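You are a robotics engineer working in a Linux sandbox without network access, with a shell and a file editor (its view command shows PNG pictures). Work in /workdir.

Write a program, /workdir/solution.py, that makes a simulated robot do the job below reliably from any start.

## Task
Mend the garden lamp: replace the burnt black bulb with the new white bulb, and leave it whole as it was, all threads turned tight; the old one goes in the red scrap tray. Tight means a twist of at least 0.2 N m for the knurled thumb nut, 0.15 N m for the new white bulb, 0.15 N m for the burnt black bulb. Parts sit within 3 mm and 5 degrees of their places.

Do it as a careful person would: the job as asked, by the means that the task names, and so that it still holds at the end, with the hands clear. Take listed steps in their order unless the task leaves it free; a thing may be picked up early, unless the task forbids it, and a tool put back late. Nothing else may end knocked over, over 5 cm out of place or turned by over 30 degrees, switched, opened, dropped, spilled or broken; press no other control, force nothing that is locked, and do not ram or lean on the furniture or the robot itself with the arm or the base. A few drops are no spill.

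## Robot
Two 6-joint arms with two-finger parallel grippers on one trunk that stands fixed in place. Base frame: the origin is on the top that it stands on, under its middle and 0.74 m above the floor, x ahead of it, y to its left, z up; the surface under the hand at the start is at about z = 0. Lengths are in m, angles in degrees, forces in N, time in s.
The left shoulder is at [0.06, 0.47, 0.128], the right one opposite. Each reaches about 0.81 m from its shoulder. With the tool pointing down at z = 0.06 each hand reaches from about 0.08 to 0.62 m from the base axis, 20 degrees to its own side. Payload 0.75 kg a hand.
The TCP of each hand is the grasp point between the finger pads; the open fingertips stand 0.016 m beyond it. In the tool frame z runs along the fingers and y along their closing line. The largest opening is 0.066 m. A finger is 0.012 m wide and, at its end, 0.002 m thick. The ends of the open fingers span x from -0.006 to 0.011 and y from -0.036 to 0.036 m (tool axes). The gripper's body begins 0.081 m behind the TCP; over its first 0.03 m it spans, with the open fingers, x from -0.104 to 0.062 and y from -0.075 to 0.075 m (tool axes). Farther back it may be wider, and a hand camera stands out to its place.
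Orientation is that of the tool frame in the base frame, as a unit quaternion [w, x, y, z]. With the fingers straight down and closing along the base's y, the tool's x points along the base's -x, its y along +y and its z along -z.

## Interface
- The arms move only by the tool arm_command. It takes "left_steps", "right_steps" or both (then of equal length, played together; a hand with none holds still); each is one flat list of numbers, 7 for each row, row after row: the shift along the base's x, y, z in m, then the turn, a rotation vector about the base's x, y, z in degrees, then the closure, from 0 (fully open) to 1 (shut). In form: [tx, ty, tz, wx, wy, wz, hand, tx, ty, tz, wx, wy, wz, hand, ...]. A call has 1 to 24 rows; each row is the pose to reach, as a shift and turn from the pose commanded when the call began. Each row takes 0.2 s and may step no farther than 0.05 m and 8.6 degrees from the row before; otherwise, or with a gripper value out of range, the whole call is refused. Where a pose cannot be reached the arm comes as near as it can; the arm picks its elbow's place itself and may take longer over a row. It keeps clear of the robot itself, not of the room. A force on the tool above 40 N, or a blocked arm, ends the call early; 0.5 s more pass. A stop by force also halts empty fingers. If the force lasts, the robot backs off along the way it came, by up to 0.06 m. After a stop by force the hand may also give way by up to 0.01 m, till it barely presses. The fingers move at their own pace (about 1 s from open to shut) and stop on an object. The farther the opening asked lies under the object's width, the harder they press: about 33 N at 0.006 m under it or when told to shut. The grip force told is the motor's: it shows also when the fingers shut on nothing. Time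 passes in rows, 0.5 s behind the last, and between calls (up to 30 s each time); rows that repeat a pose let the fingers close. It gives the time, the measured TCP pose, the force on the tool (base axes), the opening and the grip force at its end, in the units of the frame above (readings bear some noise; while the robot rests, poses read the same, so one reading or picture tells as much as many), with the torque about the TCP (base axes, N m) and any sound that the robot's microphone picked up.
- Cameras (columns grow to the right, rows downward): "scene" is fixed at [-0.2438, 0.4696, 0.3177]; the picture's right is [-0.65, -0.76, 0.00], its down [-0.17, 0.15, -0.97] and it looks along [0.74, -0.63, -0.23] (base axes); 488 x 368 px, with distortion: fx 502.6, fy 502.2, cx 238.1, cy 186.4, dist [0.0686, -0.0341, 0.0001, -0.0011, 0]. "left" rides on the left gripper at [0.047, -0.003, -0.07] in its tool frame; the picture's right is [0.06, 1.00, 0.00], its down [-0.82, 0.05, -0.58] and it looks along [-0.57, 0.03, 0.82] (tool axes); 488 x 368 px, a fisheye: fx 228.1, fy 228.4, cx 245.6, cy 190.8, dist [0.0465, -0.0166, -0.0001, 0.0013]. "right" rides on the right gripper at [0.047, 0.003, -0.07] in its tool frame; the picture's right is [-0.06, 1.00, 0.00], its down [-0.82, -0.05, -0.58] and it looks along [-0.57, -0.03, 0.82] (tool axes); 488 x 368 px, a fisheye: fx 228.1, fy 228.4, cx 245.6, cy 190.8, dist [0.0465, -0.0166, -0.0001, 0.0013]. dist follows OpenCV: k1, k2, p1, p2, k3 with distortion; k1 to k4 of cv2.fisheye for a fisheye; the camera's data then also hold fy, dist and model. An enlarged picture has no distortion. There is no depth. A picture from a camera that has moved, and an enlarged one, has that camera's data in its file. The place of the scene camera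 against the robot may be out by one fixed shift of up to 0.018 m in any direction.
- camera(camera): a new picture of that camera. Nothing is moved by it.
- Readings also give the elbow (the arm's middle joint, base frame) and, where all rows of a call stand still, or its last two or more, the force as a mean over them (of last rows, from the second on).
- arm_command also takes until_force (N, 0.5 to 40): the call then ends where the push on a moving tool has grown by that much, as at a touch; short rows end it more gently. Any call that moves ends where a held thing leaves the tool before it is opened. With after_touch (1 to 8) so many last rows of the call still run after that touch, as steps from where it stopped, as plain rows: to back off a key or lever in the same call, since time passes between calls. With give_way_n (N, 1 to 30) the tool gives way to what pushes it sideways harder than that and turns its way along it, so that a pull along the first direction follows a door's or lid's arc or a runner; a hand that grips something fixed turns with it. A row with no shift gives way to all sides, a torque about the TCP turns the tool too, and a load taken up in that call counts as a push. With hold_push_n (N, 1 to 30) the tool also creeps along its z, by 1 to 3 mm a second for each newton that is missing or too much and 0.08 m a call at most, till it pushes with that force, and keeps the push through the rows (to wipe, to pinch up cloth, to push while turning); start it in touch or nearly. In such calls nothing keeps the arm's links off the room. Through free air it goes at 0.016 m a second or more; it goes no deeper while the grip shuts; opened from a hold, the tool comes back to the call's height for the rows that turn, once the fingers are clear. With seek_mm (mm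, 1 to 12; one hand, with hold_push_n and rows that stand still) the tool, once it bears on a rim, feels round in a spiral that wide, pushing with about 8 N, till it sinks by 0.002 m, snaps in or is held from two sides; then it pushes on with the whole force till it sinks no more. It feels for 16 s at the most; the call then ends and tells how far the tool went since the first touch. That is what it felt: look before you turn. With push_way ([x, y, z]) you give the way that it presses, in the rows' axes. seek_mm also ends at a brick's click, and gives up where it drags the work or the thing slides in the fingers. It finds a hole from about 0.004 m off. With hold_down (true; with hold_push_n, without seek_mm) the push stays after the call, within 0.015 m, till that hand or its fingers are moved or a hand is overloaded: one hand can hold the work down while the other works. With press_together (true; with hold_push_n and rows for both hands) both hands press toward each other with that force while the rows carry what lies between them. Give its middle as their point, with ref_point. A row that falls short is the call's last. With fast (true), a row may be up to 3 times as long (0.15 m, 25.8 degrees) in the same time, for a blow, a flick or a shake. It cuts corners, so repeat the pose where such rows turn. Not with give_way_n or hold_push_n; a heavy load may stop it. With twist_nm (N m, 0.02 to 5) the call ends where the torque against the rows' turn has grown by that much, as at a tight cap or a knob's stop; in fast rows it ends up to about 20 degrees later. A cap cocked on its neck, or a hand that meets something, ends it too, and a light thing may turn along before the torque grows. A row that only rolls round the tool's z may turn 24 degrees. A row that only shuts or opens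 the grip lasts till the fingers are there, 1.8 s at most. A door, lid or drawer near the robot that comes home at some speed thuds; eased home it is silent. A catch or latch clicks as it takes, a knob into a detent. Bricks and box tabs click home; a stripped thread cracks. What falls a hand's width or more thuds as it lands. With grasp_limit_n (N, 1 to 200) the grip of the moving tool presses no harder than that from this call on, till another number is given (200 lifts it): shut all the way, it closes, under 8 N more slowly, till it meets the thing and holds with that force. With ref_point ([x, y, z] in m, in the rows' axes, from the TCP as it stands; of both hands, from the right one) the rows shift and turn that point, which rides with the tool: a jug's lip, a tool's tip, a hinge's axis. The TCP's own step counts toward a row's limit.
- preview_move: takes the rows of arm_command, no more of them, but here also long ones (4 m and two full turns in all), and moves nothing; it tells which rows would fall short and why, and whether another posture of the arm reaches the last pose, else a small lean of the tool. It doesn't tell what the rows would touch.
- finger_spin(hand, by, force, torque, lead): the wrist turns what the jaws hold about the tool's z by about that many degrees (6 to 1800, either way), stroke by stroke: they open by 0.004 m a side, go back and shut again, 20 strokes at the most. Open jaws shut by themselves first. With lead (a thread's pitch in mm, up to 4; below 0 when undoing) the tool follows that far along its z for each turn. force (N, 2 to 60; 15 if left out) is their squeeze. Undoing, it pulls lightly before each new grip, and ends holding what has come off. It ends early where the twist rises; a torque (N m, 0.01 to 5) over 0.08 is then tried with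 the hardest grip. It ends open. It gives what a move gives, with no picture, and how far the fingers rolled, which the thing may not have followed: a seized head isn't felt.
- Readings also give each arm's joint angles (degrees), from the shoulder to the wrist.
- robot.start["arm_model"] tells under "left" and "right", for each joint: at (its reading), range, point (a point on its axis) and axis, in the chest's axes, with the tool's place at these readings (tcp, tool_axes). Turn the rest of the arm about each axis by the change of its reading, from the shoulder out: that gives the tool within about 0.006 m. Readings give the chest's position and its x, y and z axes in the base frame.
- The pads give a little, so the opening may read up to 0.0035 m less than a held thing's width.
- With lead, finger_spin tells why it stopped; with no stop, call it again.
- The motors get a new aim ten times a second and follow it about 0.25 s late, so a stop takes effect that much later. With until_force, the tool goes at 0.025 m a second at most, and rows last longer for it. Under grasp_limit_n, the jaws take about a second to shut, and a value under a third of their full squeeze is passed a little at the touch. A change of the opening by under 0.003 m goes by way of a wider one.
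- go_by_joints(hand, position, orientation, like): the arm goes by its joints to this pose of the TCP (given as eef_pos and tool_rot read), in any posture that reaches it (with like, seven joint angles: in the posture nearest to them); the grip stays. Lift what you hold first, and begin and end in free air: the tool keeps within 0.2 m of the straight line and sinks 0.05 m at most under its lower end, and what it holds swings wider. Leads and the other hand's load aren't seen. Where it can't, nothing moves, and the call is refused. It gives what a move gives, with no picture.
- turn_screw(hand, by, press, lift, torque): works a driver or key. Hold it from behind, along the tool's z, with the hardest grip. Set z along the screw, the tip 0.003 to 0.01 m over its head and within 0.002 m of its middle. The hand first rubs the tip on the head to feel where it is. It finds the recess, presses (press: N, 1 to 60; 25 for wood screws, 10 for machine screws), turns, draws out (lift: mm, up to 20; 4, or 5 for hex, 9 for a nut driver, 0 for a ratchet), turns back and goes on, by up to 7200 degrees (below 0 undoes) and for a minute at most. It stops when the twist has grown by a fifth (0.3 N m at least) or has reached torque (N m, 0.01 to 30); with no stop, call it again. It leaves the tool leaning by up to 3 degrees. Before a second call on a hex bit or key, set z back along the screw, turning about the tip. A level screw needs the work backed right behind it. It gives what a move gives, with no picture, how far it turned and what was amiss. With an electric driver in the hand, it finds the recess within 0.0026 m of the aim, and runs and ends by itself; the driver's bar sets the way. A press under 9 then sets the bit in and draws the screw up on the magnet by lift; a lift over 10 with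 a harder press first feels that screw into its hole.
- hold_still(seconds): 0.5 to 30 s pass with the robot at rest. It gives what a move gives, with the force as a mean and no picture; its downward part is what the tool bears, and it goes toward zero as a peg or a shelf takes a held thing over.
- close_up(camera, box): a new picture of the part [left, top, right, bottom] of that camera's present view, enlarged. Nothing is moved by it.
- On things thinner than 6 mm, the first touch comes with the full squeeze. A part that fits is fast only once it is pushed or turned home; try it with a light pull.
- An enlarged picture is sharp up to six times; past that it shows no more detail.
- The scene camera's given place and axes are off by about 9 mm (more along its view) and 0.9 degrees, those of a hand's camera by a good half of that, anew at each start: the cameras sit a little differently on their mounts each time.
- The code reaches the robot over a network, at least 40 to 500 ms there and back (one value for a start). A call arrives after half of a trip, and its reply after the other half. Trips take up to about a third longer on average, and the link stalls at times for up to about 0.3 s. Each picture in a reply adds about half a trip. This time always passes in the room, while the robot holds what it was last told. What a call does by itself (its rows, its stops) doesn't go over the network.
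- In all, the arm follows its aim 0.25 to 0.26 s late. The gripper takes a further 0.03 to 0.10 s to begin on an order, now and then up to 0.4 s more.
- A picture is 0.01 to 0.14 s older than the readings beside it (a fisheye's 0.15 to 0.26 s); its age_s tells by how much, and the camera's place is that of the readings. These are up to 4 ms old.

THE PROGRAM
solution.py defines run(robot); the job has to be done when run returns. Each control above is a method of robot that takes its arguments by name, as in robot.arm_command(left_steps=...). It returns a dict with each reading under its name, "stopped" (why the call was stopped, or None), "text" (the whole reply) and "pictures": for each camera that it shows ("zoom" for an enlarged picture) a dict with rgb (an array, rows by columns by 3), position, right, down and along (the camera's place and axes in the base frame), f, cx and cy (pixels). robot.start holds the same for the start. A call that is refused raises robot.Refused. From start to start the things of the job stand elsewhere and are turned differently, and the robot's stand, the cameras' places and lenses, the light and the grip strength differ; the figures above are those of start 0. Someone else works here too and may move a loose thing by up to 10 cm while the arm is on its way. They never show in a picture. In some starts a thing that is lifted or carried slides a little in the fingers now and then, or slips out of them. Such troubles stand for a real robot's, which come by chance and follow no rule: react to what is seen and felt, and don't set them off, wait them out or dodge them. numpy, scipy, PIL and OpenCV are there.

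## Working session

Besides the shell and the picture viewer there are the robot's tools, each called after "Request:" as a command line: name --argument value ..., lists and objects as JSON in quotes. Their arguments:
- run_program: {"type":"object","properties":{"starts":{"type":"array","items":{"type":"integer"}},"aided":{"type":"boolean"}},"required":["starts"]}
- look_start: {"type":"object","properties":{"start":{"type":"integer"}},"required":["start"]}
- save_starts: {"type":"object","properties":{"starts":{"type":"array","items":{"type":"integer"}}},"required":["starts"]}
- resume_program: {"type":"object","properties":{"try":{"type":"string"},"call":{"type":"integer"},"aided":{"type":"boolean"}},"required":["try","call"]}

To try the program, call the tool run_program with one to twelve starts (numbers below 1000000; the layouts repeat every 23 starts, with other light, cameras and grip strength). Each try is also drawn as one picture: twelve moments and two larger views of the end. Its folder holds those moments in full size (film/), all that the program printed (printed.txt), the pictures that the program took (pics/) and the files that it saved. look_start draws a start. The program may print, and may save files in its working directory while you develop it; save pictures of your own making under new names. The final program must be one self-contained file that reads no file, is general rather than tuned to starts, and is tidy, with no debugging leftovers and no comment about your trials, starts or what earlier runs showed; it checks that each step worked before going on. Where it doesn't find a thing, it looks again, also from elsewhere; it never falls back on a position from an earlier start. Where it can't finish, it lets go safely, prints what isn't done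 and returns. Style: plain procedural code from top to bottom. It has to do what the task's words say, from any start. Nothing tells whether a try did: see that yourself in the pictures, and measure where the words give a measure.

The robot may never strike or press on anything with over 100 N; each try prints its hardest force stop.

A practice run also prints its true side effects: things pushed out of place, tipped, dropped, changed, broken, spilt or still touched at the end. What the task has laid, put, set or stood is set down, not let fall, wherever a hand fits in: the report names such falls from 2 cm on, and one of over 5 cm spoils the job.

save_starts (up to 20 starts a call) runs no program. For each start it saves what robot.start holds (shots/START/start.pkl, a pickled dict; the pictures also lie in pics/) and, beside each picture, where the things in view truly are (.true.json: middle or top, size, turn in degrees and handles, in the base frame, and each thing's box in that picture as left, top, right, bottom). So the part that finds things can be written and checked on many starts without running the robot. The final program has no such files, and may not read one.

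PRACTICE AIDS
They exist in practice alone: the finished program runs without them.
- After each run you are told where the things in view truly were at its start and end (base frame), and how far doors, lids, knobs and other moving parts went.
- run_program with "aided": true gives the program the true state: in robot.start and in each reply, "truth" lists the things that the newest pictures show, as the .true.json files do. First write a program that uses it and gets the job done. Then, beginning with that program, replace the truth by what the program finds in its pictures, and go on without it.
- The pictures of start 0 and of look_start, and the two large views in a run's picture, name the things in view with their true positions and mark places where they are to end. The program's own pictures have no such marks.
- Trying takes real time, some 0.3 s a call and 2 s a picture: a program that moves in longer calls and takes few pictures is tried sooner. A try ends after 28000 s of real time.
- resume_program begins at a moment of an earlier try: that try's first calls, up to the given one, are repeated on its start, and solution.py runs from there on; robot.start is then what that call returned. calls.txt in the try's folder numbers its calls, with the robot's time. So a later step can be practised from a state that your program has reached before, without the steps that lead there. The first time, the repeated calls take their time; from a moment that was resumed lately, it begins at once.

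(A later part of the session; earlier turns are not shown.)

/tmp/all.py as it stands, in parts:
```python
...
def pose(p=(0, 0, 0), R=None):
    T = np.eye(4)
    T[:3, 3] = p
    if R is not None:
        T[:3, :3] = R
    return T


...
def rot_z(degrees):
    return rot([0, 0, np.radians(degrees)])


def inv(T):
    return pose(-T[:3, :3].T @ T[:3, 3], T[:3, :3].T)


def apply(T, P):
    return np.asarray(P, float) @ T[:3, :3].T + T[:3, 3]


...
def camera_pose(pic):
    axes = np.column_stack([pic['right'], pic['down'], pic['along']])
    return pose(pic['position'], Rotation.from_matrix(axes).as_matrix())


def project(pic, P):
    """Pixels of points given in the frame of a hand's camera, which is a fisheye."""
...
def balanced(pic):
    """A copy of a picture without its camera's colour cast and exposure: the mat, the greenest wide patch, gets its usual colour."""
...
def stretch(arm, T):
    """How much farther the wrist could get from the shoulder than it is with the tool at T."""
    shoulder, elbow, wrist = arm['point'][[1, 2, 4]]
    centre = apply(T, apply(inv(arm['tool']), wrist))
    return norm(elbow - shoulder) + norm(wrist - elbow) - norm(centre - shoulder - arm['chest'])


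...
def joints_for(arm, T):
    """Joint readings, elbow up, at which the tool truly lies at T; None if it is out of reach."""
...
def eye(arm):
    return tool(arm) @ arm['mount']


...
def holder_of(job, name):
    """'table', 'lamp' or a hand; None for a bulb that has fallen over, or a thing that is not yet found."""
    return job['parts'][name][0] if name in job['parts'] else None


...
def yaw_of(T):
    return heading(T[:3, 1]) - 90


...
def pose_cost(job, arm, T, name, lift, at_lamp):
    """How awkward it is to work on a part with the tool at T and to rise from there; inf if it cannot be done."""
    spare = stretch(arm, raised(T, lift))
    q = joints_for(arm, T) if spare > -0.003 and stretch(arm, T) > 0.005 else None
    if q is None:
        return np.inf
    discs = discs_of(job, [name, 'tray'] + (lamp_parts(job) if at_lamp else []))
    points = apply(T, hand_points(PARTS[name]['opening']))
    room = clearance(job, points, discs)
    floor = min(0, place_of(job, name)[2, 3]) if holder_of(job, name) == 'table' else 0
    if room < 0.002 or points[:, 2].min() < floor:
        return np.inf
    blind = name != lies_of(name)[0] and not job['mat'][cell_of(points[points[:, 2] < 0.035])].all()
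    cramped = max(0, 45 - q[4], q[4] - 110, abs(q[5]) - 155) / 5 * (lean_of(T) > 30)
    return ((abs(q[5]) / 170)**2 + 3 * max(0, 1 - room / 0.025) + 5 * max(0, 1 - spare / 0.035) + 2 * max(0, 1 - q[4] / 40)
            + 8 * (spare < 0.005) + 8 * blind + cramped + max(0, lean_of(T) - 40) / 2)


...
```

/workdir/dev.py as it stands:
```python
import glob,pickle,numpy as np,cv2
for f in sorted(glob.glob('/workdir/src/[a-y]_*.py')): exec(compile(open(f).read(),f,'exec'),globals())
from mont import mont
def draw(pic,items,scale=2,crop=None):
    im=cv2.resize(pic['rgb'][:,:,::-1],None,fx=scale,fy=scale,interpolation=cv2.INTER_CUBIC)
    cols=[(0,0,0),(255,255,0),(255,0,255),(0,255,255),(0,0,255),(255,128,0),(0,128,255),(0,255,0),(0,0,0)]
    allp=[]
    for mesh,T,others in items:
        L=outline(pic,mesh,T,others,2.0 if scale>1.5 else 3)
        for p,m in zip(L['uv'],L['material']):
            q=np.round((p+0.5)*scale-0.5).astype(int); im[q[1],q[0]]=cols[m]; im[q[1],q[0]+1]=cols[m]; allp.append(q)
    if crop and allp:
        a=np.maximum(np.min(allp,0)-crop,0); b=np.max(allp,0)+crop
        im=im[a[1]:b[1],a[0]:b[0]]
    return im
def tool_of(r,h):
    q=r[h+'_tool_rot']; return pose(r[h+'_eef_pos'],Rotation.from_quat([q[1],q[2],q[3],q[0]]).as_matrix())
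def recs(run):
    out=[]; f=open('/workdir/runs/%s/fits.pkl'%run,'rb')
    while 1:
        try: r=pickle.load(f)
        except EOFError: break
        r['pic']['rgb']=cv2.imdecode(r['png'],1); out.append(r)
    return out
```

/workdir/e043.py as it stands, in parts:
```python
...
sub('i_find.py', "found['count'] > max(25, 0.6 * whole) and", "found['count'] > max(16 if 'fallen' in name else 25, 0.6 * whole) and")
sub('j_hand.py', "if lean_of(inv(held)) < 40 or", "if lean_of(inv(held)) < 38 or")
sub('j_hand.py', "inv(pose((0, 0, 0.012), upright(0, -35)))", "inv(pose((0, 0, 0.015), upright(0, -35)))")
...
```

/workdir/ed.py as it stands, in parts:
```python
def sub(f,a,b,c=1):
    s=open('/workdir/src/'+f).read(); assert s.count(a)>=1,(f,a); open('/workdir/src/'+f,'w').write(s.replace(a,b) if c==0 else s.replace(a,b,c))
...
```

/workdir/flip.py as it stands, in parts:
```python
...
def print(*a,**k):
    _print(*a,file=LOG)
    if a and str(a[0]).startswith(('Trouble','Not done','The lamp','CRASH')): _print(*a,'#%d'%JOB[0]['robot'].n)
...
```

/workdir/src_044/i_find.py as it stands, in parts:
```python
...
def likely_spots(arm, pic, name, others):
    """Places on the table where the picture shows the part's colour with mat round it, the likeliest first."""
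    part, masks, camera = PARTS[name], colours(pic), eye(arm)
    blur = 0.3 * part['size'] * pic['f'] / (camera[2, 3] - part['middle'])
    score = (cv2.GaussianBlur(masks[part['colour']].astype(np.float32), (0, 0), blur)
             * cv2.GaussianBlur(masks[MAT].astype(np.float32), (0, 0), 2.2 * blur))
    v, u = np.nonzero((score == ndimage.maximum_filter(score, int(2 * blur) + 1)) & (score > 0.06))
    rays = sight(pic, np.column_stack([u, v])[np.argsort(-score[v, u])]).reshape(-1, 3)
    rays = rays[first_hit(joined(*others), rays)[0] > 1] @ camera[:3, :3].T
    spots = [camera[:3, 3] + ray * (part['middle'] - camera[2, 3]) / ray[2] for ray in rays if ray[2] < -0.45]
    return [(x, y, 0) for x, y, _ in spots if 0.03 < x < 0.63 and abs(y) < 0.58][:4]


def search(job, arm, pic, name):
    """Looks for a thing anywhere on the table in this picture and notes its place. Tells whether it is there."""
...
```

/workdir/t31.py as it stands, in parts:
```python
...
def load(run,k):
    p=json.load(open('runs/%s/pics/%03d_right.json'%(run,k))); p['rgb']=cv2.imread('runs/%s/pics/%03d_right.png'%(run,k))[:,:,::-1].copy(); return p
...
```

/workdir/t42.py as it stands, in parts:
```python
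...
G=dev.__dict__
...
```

View /workdir/runs/044_start313/film.png

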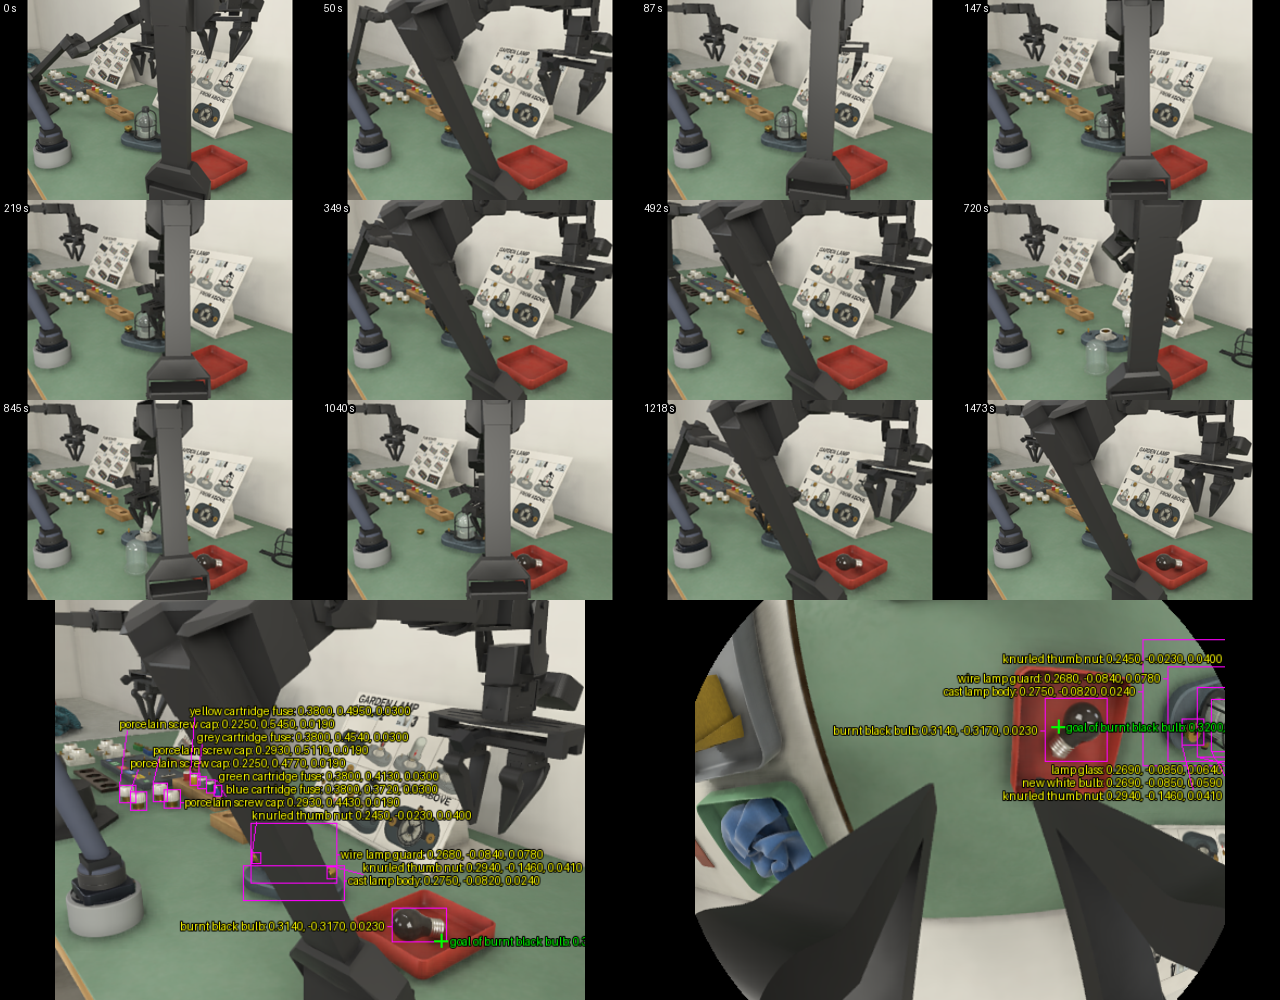

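```bash
cd /workdir; cat > t47.py <<'EOF'
import os; os.environ['OMP_NUM_THREADS']='1'
import dev,json,sys
from dev import *
from PIL import Image
np.set_printoptions(suppress=True,precision=3,linewidth=170)
n,job=pickle.load(open('runs/041_start405/state_s08.pkl','rb')); job['say']=job['trace']=lambda *a:None
def note(tag,arm,pic,shape,f,others): print('      ',tag,(eye(arm)@f['T'])[:3,3],round(f['share'],2),f['count'])
job['note']=note
job['lamp']=pose((0.154,-0.059,0),rot_z(-87))
job['parts']['guard']='table',pose((0.318,-0.291,0),rot_z(-86)); job['parts']['tray']='table',pose((0.414,-0.081,0))
job['parts']['nut a']='table',pose((0.241,0.047,0)); job['parts']['nut b']='table',pose((0.198,-0.204,0))
files=[f for f in sorted(glob.glob('runs/044_start316/pics/*_right.png')) if 560<int(f.split('/')[-1][:3])<680]
for f in files:
    pic=json.load(open(f[:-3]+'json')); pic['rgb']=np.array(Image.open(f).convert('RGB')); pic=balanced(pic)
    arm=job['arms']['right']; arm['offset']=np.zeros(6); arm['gap']=0.066
    T=camera_pose(pic)@inv(arm['nominal']); q=joints_for(arm,T)
    if q is None: continue
    arm['q']=q
    job['parts']['glass']='table',pose((0.11,-0.17,0))
    uv=project(pic,apply(inv(eye(arm)),np.array([[0.023,-0.178,0.04]])))[0]
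    print(f[-13:],T[:3,3],round(yaw_of(T)),'uv',uv.round()); print('    ->',search(job,arm,pic,'glass'))
EOF
sed -i 's/if 0.03 < x < 0.63 and abs(y) < 0.58/if -0.06 < x < 0.63 and abs(y) < 0.58/' src/i_find.py; timeout 120 python3 t47.py
```

```text
563_right.png [ 0.381 -0.054  0.237] -257 uv [495.  85.]
       search glass [0.537 0.044 0.011] 0.34 50
    -> False
583_right.png [ 0.101 -0.221  0.159] 82 uv [337. 135.]
       search glass [ 0.024 -0.172 -0.009] 0.86 65
    -> True
586_right.png [ 0.101 -0.224  0.196] 81 uv [325. 127.]
       search glass [ 0.024 -0.172 -0.012] 0.83 59
    -> True
588_right.png [ 0.101 -0.224  0.199] -199 uv [235. 170.]
       search glass [ 0.014 -0.174 -0.015] 0.65 72
    -> False
592_right.png [ 0.1   -0.223  0.198] 1 uv [292.  15.]
       search glass [ 0.029 -0.181 -0.014] 0.78 59
    -> True
595_right.png [ 0.218 -0.302  0.235] 47 uv [419.  66.]
       search glass [ 0.022 -0.175 -0.005] 0.67 43
       search glass [ 0.517 -0.215  0.031] 0.46 28
    -> False
597_right.png [ 0.204 -0.086  0.236] 70 uv [362. -27.]
       search glass [-0.046 -0.135 -0.   ] 0.0 18
       search glass [ 0.531 -0.232  0.024] 0.5 20
       search glass [ 0.016 -0.02   0.017] 0.32 66
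    -> False
599_right.png [ 0.361 -0.224  0.241] 40 uv [432. -56.]
       search glass [ 0.502 -0.271 -0.009] 0.1 40
       search glass [ 0.537 -0.2    0.025] 0.37 60
       search glass [ 0.554  0.073 -0.021] 0.54 24
    -> False
602_right.png [ 0.38  -0.055  0.245] 53 uv [ 404. -131.]
       search glass [0.539 0.076 0.01 ] 0.4 45
       search glass [ 0.545 -0.25   0.023] 0.33 33
    -> False
613_right.png [ 0.219 -0.304  0.239] -263 uv [367. 186.]
       search glass [ 0.525 -0.271  0.027] 0.43 37
       search glass [-0.074 -0.298  0.027] 0.28 32
    -> False
616_right.png [ 0.201 -0.085  0.242] -239 uv [397.  99.]
       search glass [ 0.538  0.097 -0.001] 0.62 21
       search glass [ 0.007 -0.181 -0.023] 0.73 51
       search glass [-0.059  0.126 -0.028] 0.3 27
    -> False
630_right.png [ 0.359 -0.226  0.239] 90 uv [455. 131.]
       search glass [ 0.543 -0.272  0.019] 0.42 67
       search glass [ 0.539  0.072 -0.003] 0.46 28
    -> False
641_right.png [ 0.382 -0.055  0.24 ] -258 uv [497.  83.]
       search glass [0.538 0.043 0.009] 0.33 46
    -> False
659_right.png [ 0.101 -0.222  0.158] 81 uv [338. 135.]
       search glass [ 0.024 -0.172 -0.01 ] 0.84 63
    -> True
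662_right.png [ 0.1   -0.223  0.197] 81 uv [325. 125.]
       search glass [ 0.024 -0.172 -0.012] 0.87 63
    -> True
664_right.png [ 0.1   -0.226  0.2  ] -199 uv [232. 169.]
       search glass [ 0.014 -0.175 -0.015] 0.65 72
    -> False
669_right.png [ 0.101 -0.225  0.2  ] 1 uv [292.  14.]
       search glass [ 0.029 -0.18  -0.015] 0.71 58
       search glass [ 0.014 -0.032  0.02 ] 0.71 31
    -> False
672_right.png [ 0.216 -0.304  0.235] 47 uv [419.  69.]
       search glass [ 0.022 -0.174 -0.005] 0.58 48
       search glass [-0.045 -0.246  0.   ] 0.0 11
       search glass [ 0.518 -0.216  0.031] 0.48 27
    -> False
675_right.png [ 0.2   -0.086  0.243] 70 uv [358. -28.]
       search glass [-0.048 -0.137 -0.   ] 0.0 15
       search glass [ 0.528 -0.233  0.027] 0.56 18
       search glass [ 0.015 -0.02   0.016] 0.34 61
    -> False
678_right.png [ 0.358 -0.226  0.238] 40 uv [432. -56.]
       search glass [ 0.544 -0.301  0.021] 0.25 20
       search glass [ 0.537 -0.201  0.025] 0.45 55
       search glass [ 0.552  0.072 -0.017] 0.46 24
    -> False
```

```bash
cd /workdir; cat > t48.py <<'EOF'
# offline dry run: a part set aside is shifted toward the base
from t42 import *
def one(a):
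    name,st,p=a
    n,job=pickle.load(open('runs/041_start405/state_s%02d.pkl'%st,'rb')); job['say']=job['trace']=job['note']=lambda *a:None
    for k in ('glass','guard','nut a','nut b'):
        if holder_of(job,k)=='table' and k!=name: job['parts'][k]='table',pose((0.45,0.3,0))
    job['parts'][name]='table',pose(p)
    try: G['put_back'](job,name); return name,p,'ok'
    except Trouble as t: return name,p,str(t)+' '+'/'.join([x.name for x in traceback.extract_tb(t.__traceback__)][2:])
if __name__=='__main__':
    from multiprocessing import Pool
    todo=[(nm,st,(x,y,0)) for nm,st in (('glass',8),('guard',9),('nut a',10)) for x,y in [(0.023,-0.178),(0.0,-0.2),(0.03,-0.12),(0.07,-0.08),(0.04,-0.26),(0.02,0.18),(0.1,0.0)]]
    for r in Pool().imap(one,todo): print(r)
EOF
timeout 100 python3 t48.py
```

```text
('glass', (0.023, -0.178, 0), 'ok')
('glass', (0.0, -0.2, 0), 'ok')
('glass', (0.03, -0.12, 0), 'ok')
('glass', (0.07, -0.08, 0), 'ok')
('glass', (0.04, -0.26, 0), 'ok')
('glass', (0.02, 0.18, 0), 'ok')
('glass', (0.1, 0.0, 0), 'ok')
('guard', (0.023, -0.178, 0), 'ok')
('guard', (0.0, -0.2, 0), 'ok')
('guard', (0.03, -0.12, 0), 'ok')
('guard', (0.07, -0.08, 0), 'ok')
('guard', (0.04, -0.26, 0), 'ok')
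('guard', (0.02, 0.18, 0), 'the right arm finds no clear way pick/reach_for/travel/clear_way/cheapest')
('guard', (0.1, 0.0, 0), 'ok')
('nut a', (0.023, -0.178, 0), 'ok')
('nut a', (0.0, -0.2, 0), 'ok')
('nut a', (0.03, -0.12, 0), 'ok')
('nut a', (0.07, -0.08, 0), 'ok')
('nut a', (0.04, -0.26, 0), 'ok')
('nut a', (0.02, 0.18, 0), 'the right arm finds no clear way pick/reach_for/travel/clear_way/cheapest')
('nut a', (0.1, 0.0, 0), 'ok')
```

```bash
cd /workdir; python3 - <<'EOF'
from ed import sub
sub('i_find.py', "if -0.06 < x < 0.63 and abs(y) < 0.58]", "if -0.06 < x < 0.63 and abs(y) < 0.58 and np.hypot(x, y) > 0.06]")
sub('j_hand.py', '''    q = joints_for(arm, T) if spare > -0.003 and stretch(arm, T) > 0.005 else None
    if q is None:
''', '''    q = joints_for(arm, T) if spare > -0.003 and stretch(arm, T) > 0.005 else None
    behind_pole = T[0, 3] < 0.07 and T[1, 3] * arm['point'][1][1] < 0
    if q is None or behind_pole:
''')
EOF
timeout 100 python3 t48.py | grep -v "'ok'"; timeout 100 python3 t47.py | grep -c True; python3 final.py; python3 final.py /tmp/all.py; python3 chk.py /tmp/all.py | tail -2; python3 -m py_compile solution.py; diff solution_044.py solution.py; cp solution.py solution_045.py; cp -r src src_045; head -20 solution.py
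```

```text
('nut a', (0.02, 0.18, 0), 'no arm can carry the nut a pick/reach_for/<lambda>/cheapest')
5
1852 lines
1852 lines
undefined []
unused ['run', 'set_aside']
1052c1052
<     return [(x, y, 0) for x, y, _ in spots if 0.03 < x < 0.63 and abs(y) < 0.58][:4]
---
>     return [(x, y, 0) for x, y, _ in spots if -0.06 < x < 0.63 and abs(y) < 0.58 and np.hypot(x, y) > 0.06][:4]
1237c1237,1238
<     if q is None:
---
>     behind_pole = T[0, 3] < 0.07 and T[1, 3] * arm['point'][1][1] < 0
>     if q is None or behind_pole:
from contextlib import suppress

import numpy as np
import cv2
from scipy import ndimage
from scipy.optimize import lsq_linear
from scipy.spatial.transform import Rotation


# ---------------------------------------------------------------- poses

def pose(p=(0, 0, 0), R=None):
    T = np.eye(4)
    T[:3, 3] = p
    if R is not None:
        T[:3, :3] = R
    return T


def rot(v):
```

Request:
run_program --starts '[316,500,501,502,503,504,505,506,507,508,509]' --aided false

```text
start 316: the program ran to its end; ended at 1443 s after 769 calls; force stops 0; side effects: none; picture: runs/045_start316/film.png
truly, at the start (base frame, m): cast lamp body middle [0.162, -0.06, 0.024], turned -86.0 degrees; lamp glass middle [0.155, -0.061, 0.064], turned -86.0 degrees; wire lamp guard middle [0.155, -0.061, 0.078], turned -86.0 degrees; new white bulb middle [0.402, 0.091, 0.038], turned 101.0 degrees; knurled thumb nut middle [0.151, 0.005, 0.04], turned -86.0 degrees; knurled thumb nut middle [0.16, -0.127, 0.04], turned -86.0 degrees; burnt black bulb middle [0.155, -0.061, 0.059], turned -86.0 degrees; red scrap tray top [0.414, -0.081, 0.004], turned 0.0 degrees; bulb block middle [0.33, 0.195, 0.014], turned -90.0 degrees; red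 scrap tray middle [0.414, -0.081, 0.015], turned 0.0 degrees; leaflet middle [0.606, -0.094, 0.133], turned -88.0 degrees; blue cartridge fuse middle [0.38, 0.372, 0.03], turned -90.0 degrees; green cartridge fuse middle [0.38, 0.413, 0.03], turned -90.0 degrees; porcelain screw cap middle [0.293, 0.443, 0.019], turned -90.0 degrees; grey cartridge fuse middle [0.38, 0.454, 0.03], turned -90.0 degrees; fuse rack middle [0.38, 0.454, 0.015], turned -90.0 degrees
truly, at the end (base frame, m): cast lamp body middle [0.159, -0.057, 0.024], turned -90.0 degrees; lamp glass middle [0.152, -0.057, 0.064], turned -90.0 degrees; wire lamp guard middle [0.152, -0.057, 0.078], turned -90.0 degrees; new white bulb middle [0.152, -0.058, 0.059], turned -112.0 degrees; knurled thumb nut middle [0.153, 0.009, 0.04], turned 67.0 degrees; knurled thumb nut middle [0.152, -0.124, 0.041], turned 56.0 degrees; burnt black bulb middle [0.416, -0.08, 0.023], turned -109.0 degrees; red scrap tray top [0.414, -0.081, 0.004], turned 0.0 degrees; bulb block middle [0.33, 0.195, 0.014], turned -90.0 degrees; grey wash tub middle [0.195, -0.805, 0.023], turned -90.0 degrees; red scrap tray middle [0.414, -0.081, 0.015], turned 0.0 degrees
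The lamp is mended.

start 500: the program ran to its end; ended at 1436 s after 806 calls; force stops 0; side effects: none; picture: runs/045_start500/film.png
truly, at the start (base frame, m): cast lamp body middle [0.162, -0.06, 0.024], turned -86.0 degrees; lamp glass middle [0.155, -0.061, 0.064], turned -86.0 degrees; wire lamp guard middle [0.155, -0.061, 0.078], turned -86.0 degrees; new white bulb middle [0.402, 0.091, 0.038], turned 101.0 degrees; knurled thumb nut middle [0.151, 0.005, 0.04], turned -86.0 degrees; knurled thumb nut middle [0.16, -0.127, 0.04], turned -86.0 degrees; burnt black bulb middle [0.155, -0.061, 0.059], turned -86.0 degrees; red scrap tray top [0.414, -0.081, 0.004], turned 0.0 degrees; bulb block middle [0.33, 0.195, 0.014], turned -90.0 degrees; red scrap tray middle [0.414, -0.081, 0.015], turned 0.0 degrees; leaflet middle [0.606, -0.094, 0.133], turned -88.0 degrees; blue cartridge fuse middle [0.38, 0.372, 0.03], turned -90.0 degrees; green cartridge fuse middle [0.38, 0.413, 0.03], turned -90.0 degrees; porcelain screw cap middle [0.293, 0.443, 0.019], turned -90.0 degrees; grey cartridge fuse middle [0.38, 0.454, 0.03], turned -90.0 degrees; fuse rack middle [0.38, 0.454, 0.015], turned -90.0 degrees
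truly, at the end (base frame, m): cast lamp body middle [0.155, -0.054, 0.024], turned -89.0 degrees; lamp glass middle [0.149, -0.056, 0.064], turned -89.0 degrees; wire lamp guard middle [0.148, -0.054, 0.078], turned -89.0 degrees; new white bulb middle [0.149, -0.055, 0.059], turned -132.0 degrees; knurled thumb nut middle [0.147, 0.011, 0.04], turned -134.0 degrees; knurled thumb nut middle [0.15, -0.121, 0.041], turned 8.0 degrees; burnt black bulb middle [0.398, -0.075, 0.023], turned -72.0 degrees; red scrap tray top [0.414, -0.081, 0.004], turned 0.0 degrees; porcelain screw cap middle [0.293, 0.443, 0.019], turned -90.0 degrees; porcelain screw cap middle [0.225, 0.477, 0.019], turned -90.0 degrees; porcelain screw cap middle [0.293, 0.511, 0.019], turned -90.0 degrees; grey cartridge fuse middle [0.38, 0.454, 0.03], turned -90.0 degrees; green cartridge fuse middle [0.38, 0.413, 0.03], turned -90.0 degrees; yellow cartridge fuse middle [0.38, 0.495, 0.03], turned -90.0 degrees; blue cartridge fuse middle [0.38, 0.372, 0.03], turned -90.0 degrees; fuse rack middle [0.38, 0.454, 0.015], turned -90.0 degrees
The lamp is mended.

start 501: the program ran to its end; ended at 1305 s after 806 calls; force stops 0; side effects: none; picture: runs/045_start501/film.png
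truly, at the start (base frame, m): cast lamp body middle [0.193, 0.066, 0.024], turned -110.0 degrees; lamp glass middle [0.186, 0.067, 0.064], turned -110.0 degrees; wire lamp guard middle [0.186, 0.067, 0.078], turned -110.0 degrees; new white bulb middle [0.329, -0.082, 0.038], turned -63.0 degrees; knurled thumb nut middle [0.209, 0.129, 0.04], turned -110.0 degrees; knurled thumb nut middle [0.163, 0.005, 0.04], turned -110.0 degrees; burnt black bulb middle [0.186, 0.067, 0.059], turned -110.0 degrees; red scrap tray top [0.32, -0.32, 0.004], turned -90.0 degrees; bulb block middle [0.33, 0.195, 0.014], turned -90.0 degrees; blue cartridge fuse middle [0.38, 0.372, 0.03], turned -90.0 degrees; leaflet middle [0.528, -0.033, 0.133], turned -95.0 degrees; green cartridge fuse middle [0.38, 0.413, 0.03], turned -90.0 degrees; red scrap tray middle [0.32, -0.32, 0.015], turned -90.0 degrees; grey cartridge fuse middle [0.38, 0.454, 0.03], turned -90.0 degrees; porcelain screw cap middle [0.293, 0.443, 0.019], turned -90.0 degrees; fuse rack middle [0.38, 0.454, 0.015], turned -90.0 degrees
truly, at the end (base frame, m): cast lamp body middle [0.191, 0.061, 0.024], turned -112.0 degrees; lamp glass middle [0.185, 0.064, 0.064], turned -112.0 degrees; wire lamp guard middle [0.185, 0.062, 0.078], turned -112.0 degrees; new white bulb middle [0.185, 0.063, 0.059], turned 23.0 degrees; knurled thumb nut middle [0.21, 0.124, 0.041], turned 60.0 degrees; knurled thumb nut middle [0.16, 0.002, 0.04], turned -157.0 degrees; burnt black bulb middle [0.32, -0.327, 0.023], turned -118.0 degrees; red scrap tray top [0.32, -0.32, 0.004], turned -90.0 degrees; red scrap tray middle [0.32, -0.32, 0.015], turned -90.0 degrees; bulb block middle [0.33, 0.195, 0.014], turned -90.0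 degrees; grey wash tub middle [0.195, -0.805, 0.023], turned -90.0 degrees
The lamp is mended.

start 502: the program ran to its end; ended at 1770 s after 849 calls; force stops 0; side effects: none; picture: runs/045_start502/film.png
truly, at the start (base frame, m): cast lamp body middle [0.376, 0.0, 0.024], turned -154.0 degrees; lamp glass middle [0.372, 0.005, 0.064], turned -154.0 degrees; wire lamp guard middle [0.372, 0.005, 0.078], turned -154.0 degrees; new white bulb middle [0.409, 0.209, 0.038], turned 33.0 degrees; knurled thumb nut middle [0.431, 0.034, 0.04], turned -154.0 degrees; knurled thumb nut middle [0.313, -0.024, 0.04], turned -154.0 degrees; burnt black bulb middle [0.372, 0.005, 0.059], turned -154.0 degrees; red scrap tray top [0.32, -0.32, 0.004], turned -90.0 degrees; red scrap tray middle [0.32, -0.32, 0.015], turned -90.0 degrees; bulb block middle [0.33, 0.195, 0.014], turned -90.0 degrees; leaflet middle [0.617, -0.159, 0.133], turned -93.0 degrees; blue cartridge fuse middle [0.38, 0.372, 0.03], turned -90.0 degrees; green cartridge fuse middle [0.38, 0.413, 0.03], turned -90.0 degrees; porcelain screw cap middle [0.293, 0.443, 0.019], turned -90.0 degrees; grey cartridge fuse middle [0.38, 0.454, 0.03], turned -90.0 degrees; fuse rack middle [0.38, 0.454, 0.015], turned -90.0 degrees
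truly, at the end (base frame, m): cast lamp body middle [0.375, 0.005, 0.024], turned -150.0 degrees; lamp glass middle [0.37, 0.009, 0.064], turned -149.0 degrees; wire lamp guard middle [0.371, 0.009, 0.078], turned -150.0 degrees; new white bulb middle [0.371, 0.01, 0.059], turned 141.0 degrees; knurled thumb nut middle [0.428, 0.043, 0.041], turned -54.0 degrees; knurled thumb nut middle [0.314, -0.023, 0.04], turned -52.0 degrees; burnt black bulb middle [0.312, -0.327, 0.023], turned 5.0 degrees; red scrap tray top [0.32, -0.32, 0.004], turned -90.0 degrees; red scrap tray middle [0.32, -0.32, 0.015], turned -90.0 degrees; bulb block middle [0.33, 0.195, 0.014], turned -90.0 degrees; grey wash tub middle [0.195, -0.805, 0.023], turned -90.0 degrees
The lamp is mended.

start 503: the program ran to its end; ended at 1364 s after 820 calls; force stops 0; side effects: none; picture: runs/045_start503/film.png
truly, at the start (base frame, m): cast lamp body middle [0.235, -0.036, 0.024], turned -61.0 degrees; lamp glass middle [0.23, -0.04, 0.064], turned -61.0 degrees; wire lamp guard middle [0.23, -0.04, 0.078], turned -61.0 degrees; new white bulb middle [0.432, 0.029, 0.038], turned 111.0 degrees; knurled thumb nut middle [0.198, 0.018, 0.04], turned -61.0 degrees; knurled thumb nut middle [0.263, -0.097, 0.04], turned -61.0 degrees; burnt black bulb middle [0.23, -0.04, 0.059], turned -61.0 degrees; red scrap tray top [0.32, -0.32, 0.004], turned -90.0 degrees; bulb block middle [0.33, 0.195, 0.014], turned -90.0 degrees; red scrap tray middle [0.32, -0.32, 0.015], turned -90.0 degrees; blue cartridge fuse middle [0.38, 0.372, 0.03], turned -90.0 degrees; leaflet middle [0.602, -0.191, 0.133], turned -90.0 degrees; green cartridge fuse middle [0.38, 0.413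, 0.03], turned -90.0 degrees; porcelain screw cap middle [0.293, 0.443, 0.019], turned -90.0 degrees; grey cartridge fuse middle [0.38, 0.454, 0.03], turned -90.0 degrees; fuse rack middle [0.38, 0.454, 0.015], turned -90.0 degrees
truly, at the end (base frame, m): cast lamp body middle [0.233, -0.037, 0.024], turned -65.0 degrees; lamp glass middle [0.227, -0.041, 0.064], turned -64.0 degrees; wire lamp guard middle [0.226, -0.039, 0.078], turned -65.0 degrees; new white bulb middle [0.227, -0.04, 0.059], turned -105.0 degrees; knurled thumb nut middle [0.199, 0.02, 0.04], turned 167.0 degrees; knurled thumb nut middle [0.256, -0.1, 0.041], turned 132.0 degrees; burnt black bulb middle [0.313, -0.34, 0.023], turned -6.0 degrees; red scrap tray top [0.32, -0.32, 0.004], turned -90.0 degrees; porcelain screw cap middle [0.293, 0.443, 0.019], turned -90.0 degrees; porcelain screw cap middle [0.225, 0.477, 0.019], turned -90.0 degrees; porcelain screw cap middle [0.293, 0.511, 0.019], turned -90.0 degrees; porcelain screw cap middle [0.225, 0.545, 0.019], turned -90.0 degrees; fuse rack middle [0.38, 0.454, 0.015], turned -90.0 degrees; red scrap tray middle [0.32, -0.32, 0.015], turned -90.0 degrees; bulb block middle [0.33, 0.195, 0.014], turned -90.0 degrees; brown cover plate middle [0.222, 0.77, 0.005], turned -90.0 degrees
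The lamp is mended.

start 504: the program ran to its end; ended at 1264 s after 768 calls; force stops 0; side effects: none; picture: runs/045_start504/film.png
truly, at the start (base frame, m): cast lamp body middle [0.315, -0.073, 0.024], turned -108.0 degrees; lamp glass middle [0.309, -0.072, 0.064], turned -108.0 degrees; wire lamp guard middle [0.309, -0.072, 0.078], turned -108.0 degrees; new white bulb middle [0.451, 0.082, 0.038], turned 12.0 degrees; knurled thumb nut middle [0.33, -0.01, 0.04], turned -108.0 degrees; knurled thumb nut middle [0.288, -0.135, 0.04], turned -108.0 degrees; burnt black bulb middle [0.309, -0.072, 0.059], turned -108.0 degrees; red scrap tray top [0.32, -0.32, 0.004], turned -90.0 degrees; bulb block middle [0.33, 0.195, 0.014], turned -90.0 degrees; red scrap tray middle [0.32, -0.32, 0.015], turned -90.0 degrees; leaflet middle [0.616, -0.177, 0.133], turned -89.0 degrees; blue cartridge fuse middle [0.38, 0.372, 0.03], turned -90.0 degrees; green cartridge fuse middle [0.38, 0.413, 0.03], turned -90.0 degrees
truly, at the end (base frame, m): cast lamp body middle [0.312, -0.075, 0.024], turned -106.0 degrees; lamp glass middle [0.305, -0.073, 0.064], turned -108.0 degrees; wire lamp guard middle [0.305, -0.075, 0.078], turned -107.0 degrees; new white bulb middle [0.305, -0.074, 0.059], turned 173.0 degrees; knurled thumb nut middle [0.324, -0.01, 0.041], turned 44.0 degrees; knurled thumb nut middle [0.287, -0.137, 0.04], turned 26.0 degrees; burnt black bulb middle [0.319, -0.308, 0.023], turned -107.0 degrees; red scrap tray top [0.32, -0.32, 0.004], turned -90.0 degrees; red scrap tray middle [0.32, -0.32, 0.015], turned -90.0 degrees; bulb block middle [0.33, 0.195, 0.014], turned -90.0 degrees; grey wash tub middle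 [0.195, -0.805, 0.023], turned -90.0 degrees
The lamp is mended.

start 505: the program ran to its end; ended at 1276 s after 784 calls; force stops 0; side effects: none; picture: runs/045_start505/film.png
truly, at the start (base frame, m): cast lamp body middle [0.314, -0.02, 0.024], turned -3.0 degrees; lamp glass middle [0.314, -0.026, 0.064], turned -3.0 degrees; wire lamp guard middle [0.314, -0.026, 0.078], turned -3.0 degrees; new white bulb middle [0.496, 0.167, 0.038], turned -54.0 degrees; knurled thumb nut middle [0.248, -0.023, 0.04], turned -3.0 degrees; knurled thumb nut middle [0.38, -0.03, 0.04], turned -3.0 degrees; burnt black bulb middle [0.314, -0.026, 0.059], turned -3.0 degrees; red scrap tray top [0.32, -0.32, 0.004], turned -90.0 degrees; bulb block middle [0.33, 0.195, 0.014], turned -90.0 degrees; leaflet middle [0.599, -0.103, 0.133], turned -92.0 degrees; red scrap tray middle [0.32, -0.32, 0.015], turned -90.0 degrees; blue cartridge fuse middle [0.38, 0.372, 0.03], turned -90.0 degrees; green cartridge fuse middle [0.38, 0.413, 0.03], turned -90.0 degrees; porcelain screw cap middle [0.293, 0.443, 0.019], turned -90.0 degrees; grey cartridge fuse middle [0.38, 0.454, 0.03], turned -90.0 degrees; fuse rack middle [0.38, 0.454, 0.015], turned -90.0 degrees
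truly, at the end (base frame, m): cast lamp body middle [0.312, -0.018, 0.024], turned -2.0 degrees; lamp glass middle [0.313, -0.025, 0.064], turned -2.0 degrees; wire lamp guard middle [0.312, -0.025, 0.078], turned -2.0 degrees; new white bulb middle [0.313, -0.025, 0.059], turned 91.0 degrees; knurled thumb nut middle [0.247, -0.022, 0.04], turned 174.0 degrees; knurled thumb nut middle [0.379, -0.027, 0.041], turned 53.0 degrees; burnt black bulb middle [0.318, -0.335, 0.023], turned 93.0 degrees; red scrap tray top [0.32, -0.32, 0.004], turned -90.0 degrees; porcelain screw cap middle [0.293, 0.443, 0.019], turned -90.0 degrees; porcelain screw cap middle [0.225, 0.477, 0.019], turned -90.0 degrees; porcelain screw cap middle [0.293, 0.511, 0.019], turned -90.0 degrees; grey cartridge fuse middle [0.38, 0.454, 0.03], turned -90.0 degrees; green cartridge fuse middle [0.38, 0.413, 0.03], turned -90.0 degrees; yellow cartridge fuse middle [0.38, 0.495, 0.03], turned -90.0 degrees; blue cartridge fuse middle [0.38, 0.372, 0.03], turned -90.0 degrees; porcelain screw cap middle [0.225, 0.545, 0.019], turned -90.0 degrees
The lamp is mended.

start 506: the program ran to its end; ended at 1354 s after 763 calls; force stops 0; side effects: none; picture: runs/045_start506/film.png
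truly, at the start (base frame, m): cast lamp body middle [0.371, -0.11, 0.024], turned -123.0 degrees; lamp glass middle [0.365, -0.108, 0.064], turned -123.0 degrees; wire lamp guard middle [0.365, -0.108, 0.078], turned -123.0 degrees; new white bulb middle [0.157, 0.06, 0.038], turned -25.0 degrees; knurled thumb nut middle [0.401, -0.052, 0.04], turned -123.0 degrees; knurled thumb nut middle [0.329, -0.163, 0.04], turned -123.0 degrees; burnt black bulb middle [0.365, -0.108, 0.059], turned -123.0 degrees; red scrap tray top [0.32, -0.32, 0.004], turned -90.0 degrees; bulb block middle [0.33, 0.195, 0.014], turned -90.0 degrees; leaflet middle [0.583, 0.012, 0.133], turned -92.0 degrees; red scrap tray middle [0.32, -0.32, 0.015], turned -90.0 degrees; blue cartridge fuse middle [0.38, 0.372, 0.03], turned -90.0 degrees; green cartridge fuse middle [0.38, 0.413, 0.03], turned -90.0 degrees; porcelain screw cap middle [0.293, 0.443, 0.019], turned -90.0 degrees; grey cartridge fuse middle [0.38, 0.454, 0.03], turned -90.0 degrees
truly, at the end (base frame, m): cast lamp body middle [0.366, -0.11, 0.024], turned -120.0 degrees; lamp glass middle [0.36, -0.108, 0.064], turned -120.0 degrees; wire lamp guard middle [0.36, -0.109, 0.078], turned -120.0 degrees; new white bulb middle [0.36, -0.108, 0.059], turned 101.0 degrees; knurled thumb nut middle [0.393, -0.051, 0.041], turned -157.0 degrees; knurled thumb nut middle [0.327, -0.165, 0.04], turned 67.0 degrees; burnt black bulb middle [0.323, -0.329, 0.023], turned 3.0 degrees; red scrap tray top [0.32, -0.32, 0.004], turned -90.0 degrees; porcelain screw cap middle [0.293, 0.443, 0.019], turned -90.0 degrees; porcelain screw cap middle [0.225, 0.477, 0.019], turned -90.0 degrees; porcelain screw cap middle [0.293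, 0.511, 0.019], turned -90.0 degrees; grey cartridge fuse middle [0.38, 0.454, 0.03], turned -90.0 degrees; green cartridge fuse middle [0.38, 0.413, 0.03], turned -90.0 degrees; yellow cartridge fuse middle [0.38, 0.495, 0.03], turned -90.0 degrees; porcelain screw cap middle [0.225, 0.545, 0.019], turned -90.0 degrees; blue cartridge fuse middle [0.38, 0.372, 0.03], turned -90.0 degrees
The lamp is mended.

start 507: the program ran to its end; ended at 1438 s after 786 calls; force stops 0; side effects: none; picture: runs/045_start507/film.png
truly, at the start (base frame, m): cast lamp body middle [0.238, -0.014, 0.024], turned -114.0 degrees; lamp glass middle [0.232, -0.012, 0.064], turned -114.0 degrees; wire lamp guard middle [0.232, -0.012, 0.078], turned -114.0 degrees; new white bulb middle [0.405, -0.007, 0.038], turned -73.0 degrees; knurled thumb nut middle [0.259, 0.048, 0.04], turned -114.0 degrees; knurled thumb nut middle [0.205, -0.072, 0.04], turned -114.0 degrees; burnt black bulb middle [0.232, -0.012, 0.059], turned -114.0 degrees; red scrap tray top [0.32, -0.32, 0.004], turned -90.0 degrees; bulb block middle [0.33, 0.195, 0.014], turned -90.0 degrees; leaflet middle [0.579, 0.054, 0.133], turned -83.0 degrees; red scrap tray middle [0.32, -0.32, 0.015], turned -90.0 degrees; blue cartridge fuse middle [0.38, 0.372, 0.03], turned -90.0 degrees; green cartridge fuse middle [0.38, 0.413, 0.03], turned -90.0 degrees; porcelain screw cap middle [0.293, 0.443, 0.019], turned -90.0 degrees; grey cartridge fuse middle [0.38, 0.454, 0.03], turned -90.0 degrees; fuse rack middle [0.38, 0.454, 0.015], turned -90.0 degrees
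truly, at the end (base frame, m): cast lamp body middle [0.236, -0.013, 0.024], turned -121.0 degrees; lamp glass middle [0.23, -0.011, 0.064], turned -120.0 degrees; wire lamp guard middle [0.23, -0.011, 0.078], turned -121.0 degrees; new white bulb middle [0.23, -0.01, 0.059], turned 160.0 degrees; knurled thumb nut middle [0.263, 0.047, 0.041], turned 104.0 degrees; knurled thumb nut middle [0.196, -0.067, 0.04], turned 46.0 degrees; burnt black bulb middle [0.308, -0.317, 0.023], turned 8.0 degrees; red scrap tray top [0.32, -0.32, 0.004], turned -90.0 degrees; porcelain screw cap middle [0.293, 0.443, 0.019], turned -90.0 degrees; porcelain screw cap middle [0.225, 0.477, 0.019], turned -90.0 degrees; porcelain screw cap middle [0.293, 0.511, 0.019], turned -90.0 degrees; grey cartridge fuse middle [0.38, 0.454, 0.03], turned -90.0 degrees; green cartridge fuse middle [0.38, 0.413, 0.03], turned -90.0 degrees; porcelain screw cap middle [0.225, 0.545, 0.019], turned -90.0 degrees; yellow cartridge fuse middle [0.38, 0.495, 0.03], turned -90.0 degrees; blue cartridge fuse middle [0.38, 0.372, 0.03], turned -90.0 degrees
Trouble while trying to put the new bulb in: the new bulb has fallen
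The lamp is mended.

start 508: the program ran to its end; ended at 851 s after 560 calls; force stops 0; side effects: none; picture: runs/045_start508/film.png
truly, at the start (base frame, m): cast lamp body middle [0.234, -0.081, 0.024], turned -84.0 degrees; lamp glass middle [0.228, -0.082, 0.064], turned -84.0 degrees; wire lamp guard middle [0.228, -0.082, 0.078], turned -84.0 degrees; new white bulb middle [0.362, -0.05, 0.038], turned -39.0 degrees; knurled thumb nut middle [0.221, -0.017, 0.04], turned -84.0 degrees; knurled thumb nut middle [0.234, -0.148, 0.04], turned -84.0 degrees; burnt black bulb middle [0.228, -0.082, 0.059], turned -84.0 degrees; red scrap tray top [0.32, -0.32, 0.004], turned -90.0 degrees; grey cartridge fuse middle [0.38, 0.454, 0.03], turned -90.0 degrees; yellow cartridge fuse middle [0.38, 0.495, 0.03], turned -90.0 degrees; green cartridge fuse middle [0.38, 0.413, 0.03], turned -90.0 degrees; red cartridge fuse middle [0.38, 0.536, 0.03], turned -90.0 degrees; blue cartridge fuse middle [0.38, 0.372, 0.03], turned -90.0 degrees; fuse rack middle [0.38, 0.454, 0.015], turned -90.0 degrees; porcelain screw cap middle [0.293, 0.443, 0.019], turned -90.0 degrees; porcelain screw cap middle [0.293, 0.511, 0.019], turned -90.0 degrees
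truly, at the end (base frame, m): cast lamp body middle [0.232, -0.082, 0.024], turned -82.0 degrees; lamp glass middle [0.226, -0.085, 0.064], turned -84.0 degrees; wire lamp guard middle [0.225, -0.083, 0.078], turned -82.0 degrees; new white bulb middle [0.226, -0.084, 0.059], turned 161.0 degrees; knurled thumb nut middle [0.257, 0.061, 0.008], turned 87.0 degrees; knurled thumb nut middle [0.219, -0.192, 0.013], turned 94.0 degrees; burnt black bulb middle [0.31, -0.337, 0.023], turned 5.0 degrees; red scrap tray top [0.32, -0.32, 0.004], turned -90.0 degrees; porcelain screw cap middle [0.293, 0.443, 0.019], turned -90.0 degrees; porcelain screw cap middle [0.225, 0.477, 0.019], turned -90.0 degrees; porcelain screw cap middle [0.293, 0.511, 0.019], turned -90.0 degrees; grey cartridge fuse middle [0.38, 0.454, 0.03], turned -90.0 degrees; porcelain screw cap middle [0.225, 0.545, 0.019], turned -90.0 degrees; green cartridge fuse middle [0.38, 0.413, 0.03], turned -90.0 degrees; yellow cartridge fuse middle [0.38, 0.495, 0.03], turned -90.0 degrees; blue cartridge fuse middle [0.38, 0.372, 0.03], turned -90.0 degrees
Trouble while trying to take the nut a off: the right arm was stopped on its way
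Trouble while trying to put the guard on: the right arm was stopped on its way
Trouble while trying to put the nut a on: no arm can carry the fallen nut a
Trouble while trying to put the nut a on: no arm can carry the fallen nut a
Trouble while trying to put the nut a on: no arm can carry the fallen nut a
Trouble while trying to put the nut a on: no arm can carry the fallen nut a
Trouble while trying to put the nut a on: no arm can carry the fallen nut a
Trouble while trying to put the nut a on: no arm can carry the fallen nut a
Not done: put the nut a on; put the nut b on; tighten the nut b; tighten the nut a; take the hands away

start 509: the program ran to its end; ended at 1357 s after 769 calls; force stops 0; side effects: none; picture: runs/045_start509/film.png
truly, at the start (base frame, m): cast lamp body middle [0.264, -0.105, 0.024], turned -162.0 degrees; lamp glass middle [0.261, -0.099, 0.064], turned -162.0 degrees; wire lamp guard middle [0.261, -0.099, 0.078], turned -162.0 degrees; new white bulb middle [0.251, 0.077, 0.038], turned 99.0 degrees; knurled thumb nut middle [0.324, -0.078, 0.04], turned -162.0 degrees; knurled thumb nut middle [0.198, -0.12, 0.04], turned -162.0 degrees; burnt black bulb middle [0.261, -0.099, 0.059], turned -162.0 degrees; red scrap tray top [0.32, -0.37, 0.004], turned -90.0 degrees; red cartridge fuse middle [0.38, 0.486, 0.03], turned -90.0 degrees; yellow cartridge fuse middle [0.38, 0.445, 0.03], turned -90.0 degrees; grey cartridge fuse middle [0.38, 0.404, 0.03], turned -90.0 degrees; green cartridge fuse middle [0.38, 0.363, 0.03], turned -90.0 degrees; fuse rack middle [0.38, 0.404, 0.015], turned -90.0 degrees; porcelain screw cap middle [0.293, 0.461, 0.019], turned -90.0 degrees; porcelain screw cap middle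 [0.293, 0.393, 0.019], turned -90.0 degrees; blue cartridge fuse middle [0.38, 0.322, 0.03], turned -90.0 degrees
truly, at the end (base frame, m): cast lamp body middle [0.261, -0.119, 0.024], turned -178.0 degrees; lamp glass middle [0.261, -0.113, 0.064], turned -178.0 degrees; wire lamp guard middle [0.259, -0.113, 0.078], turned -178.0 degrees; new white bulb middle [0.26, -0.113, 0.059], turned -101.0 degrees; knurled thumb nut middle [0.326, -0.11, 0.041], turned 157.0 degrees; knurled thumb nut middle [0.194, -0.116, 0.04], turned 34.0 degrees; burnt black bulb middle [0.307, -0.395, 0.023], turned 86.0 degrees; red scrap tray top [0.32, -0.37, 0.004], turned -90.0 degrees; porcelain screw cap middle [0.293, 0.461, 0.019], turned -90.0 degrees; porcelain screw cap middle [0.225, 0.427, 0.019], turned -90.0 degrees; porcelain screw cap middle [0.293, 0.393, 0.019], turned -90.0 degrees; porcelain screw cap middle [0.225, 0.495, 0.019], turned -90.0 degrees; yellow cartridge fuse middle [0.38, 0.445, 0.03], turned -90.0 degrees; grey cartridge fuse middle [0.38, 0.404, 0.03], turned -90.0 degrees; red cartridge fuse middle [0.38, 0.486, 0.03], turned -90.0 degrees; red scrap tray middle [0.32, -0.37, 0.015], turned -90.0 degrees
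The lamp is mended.
```

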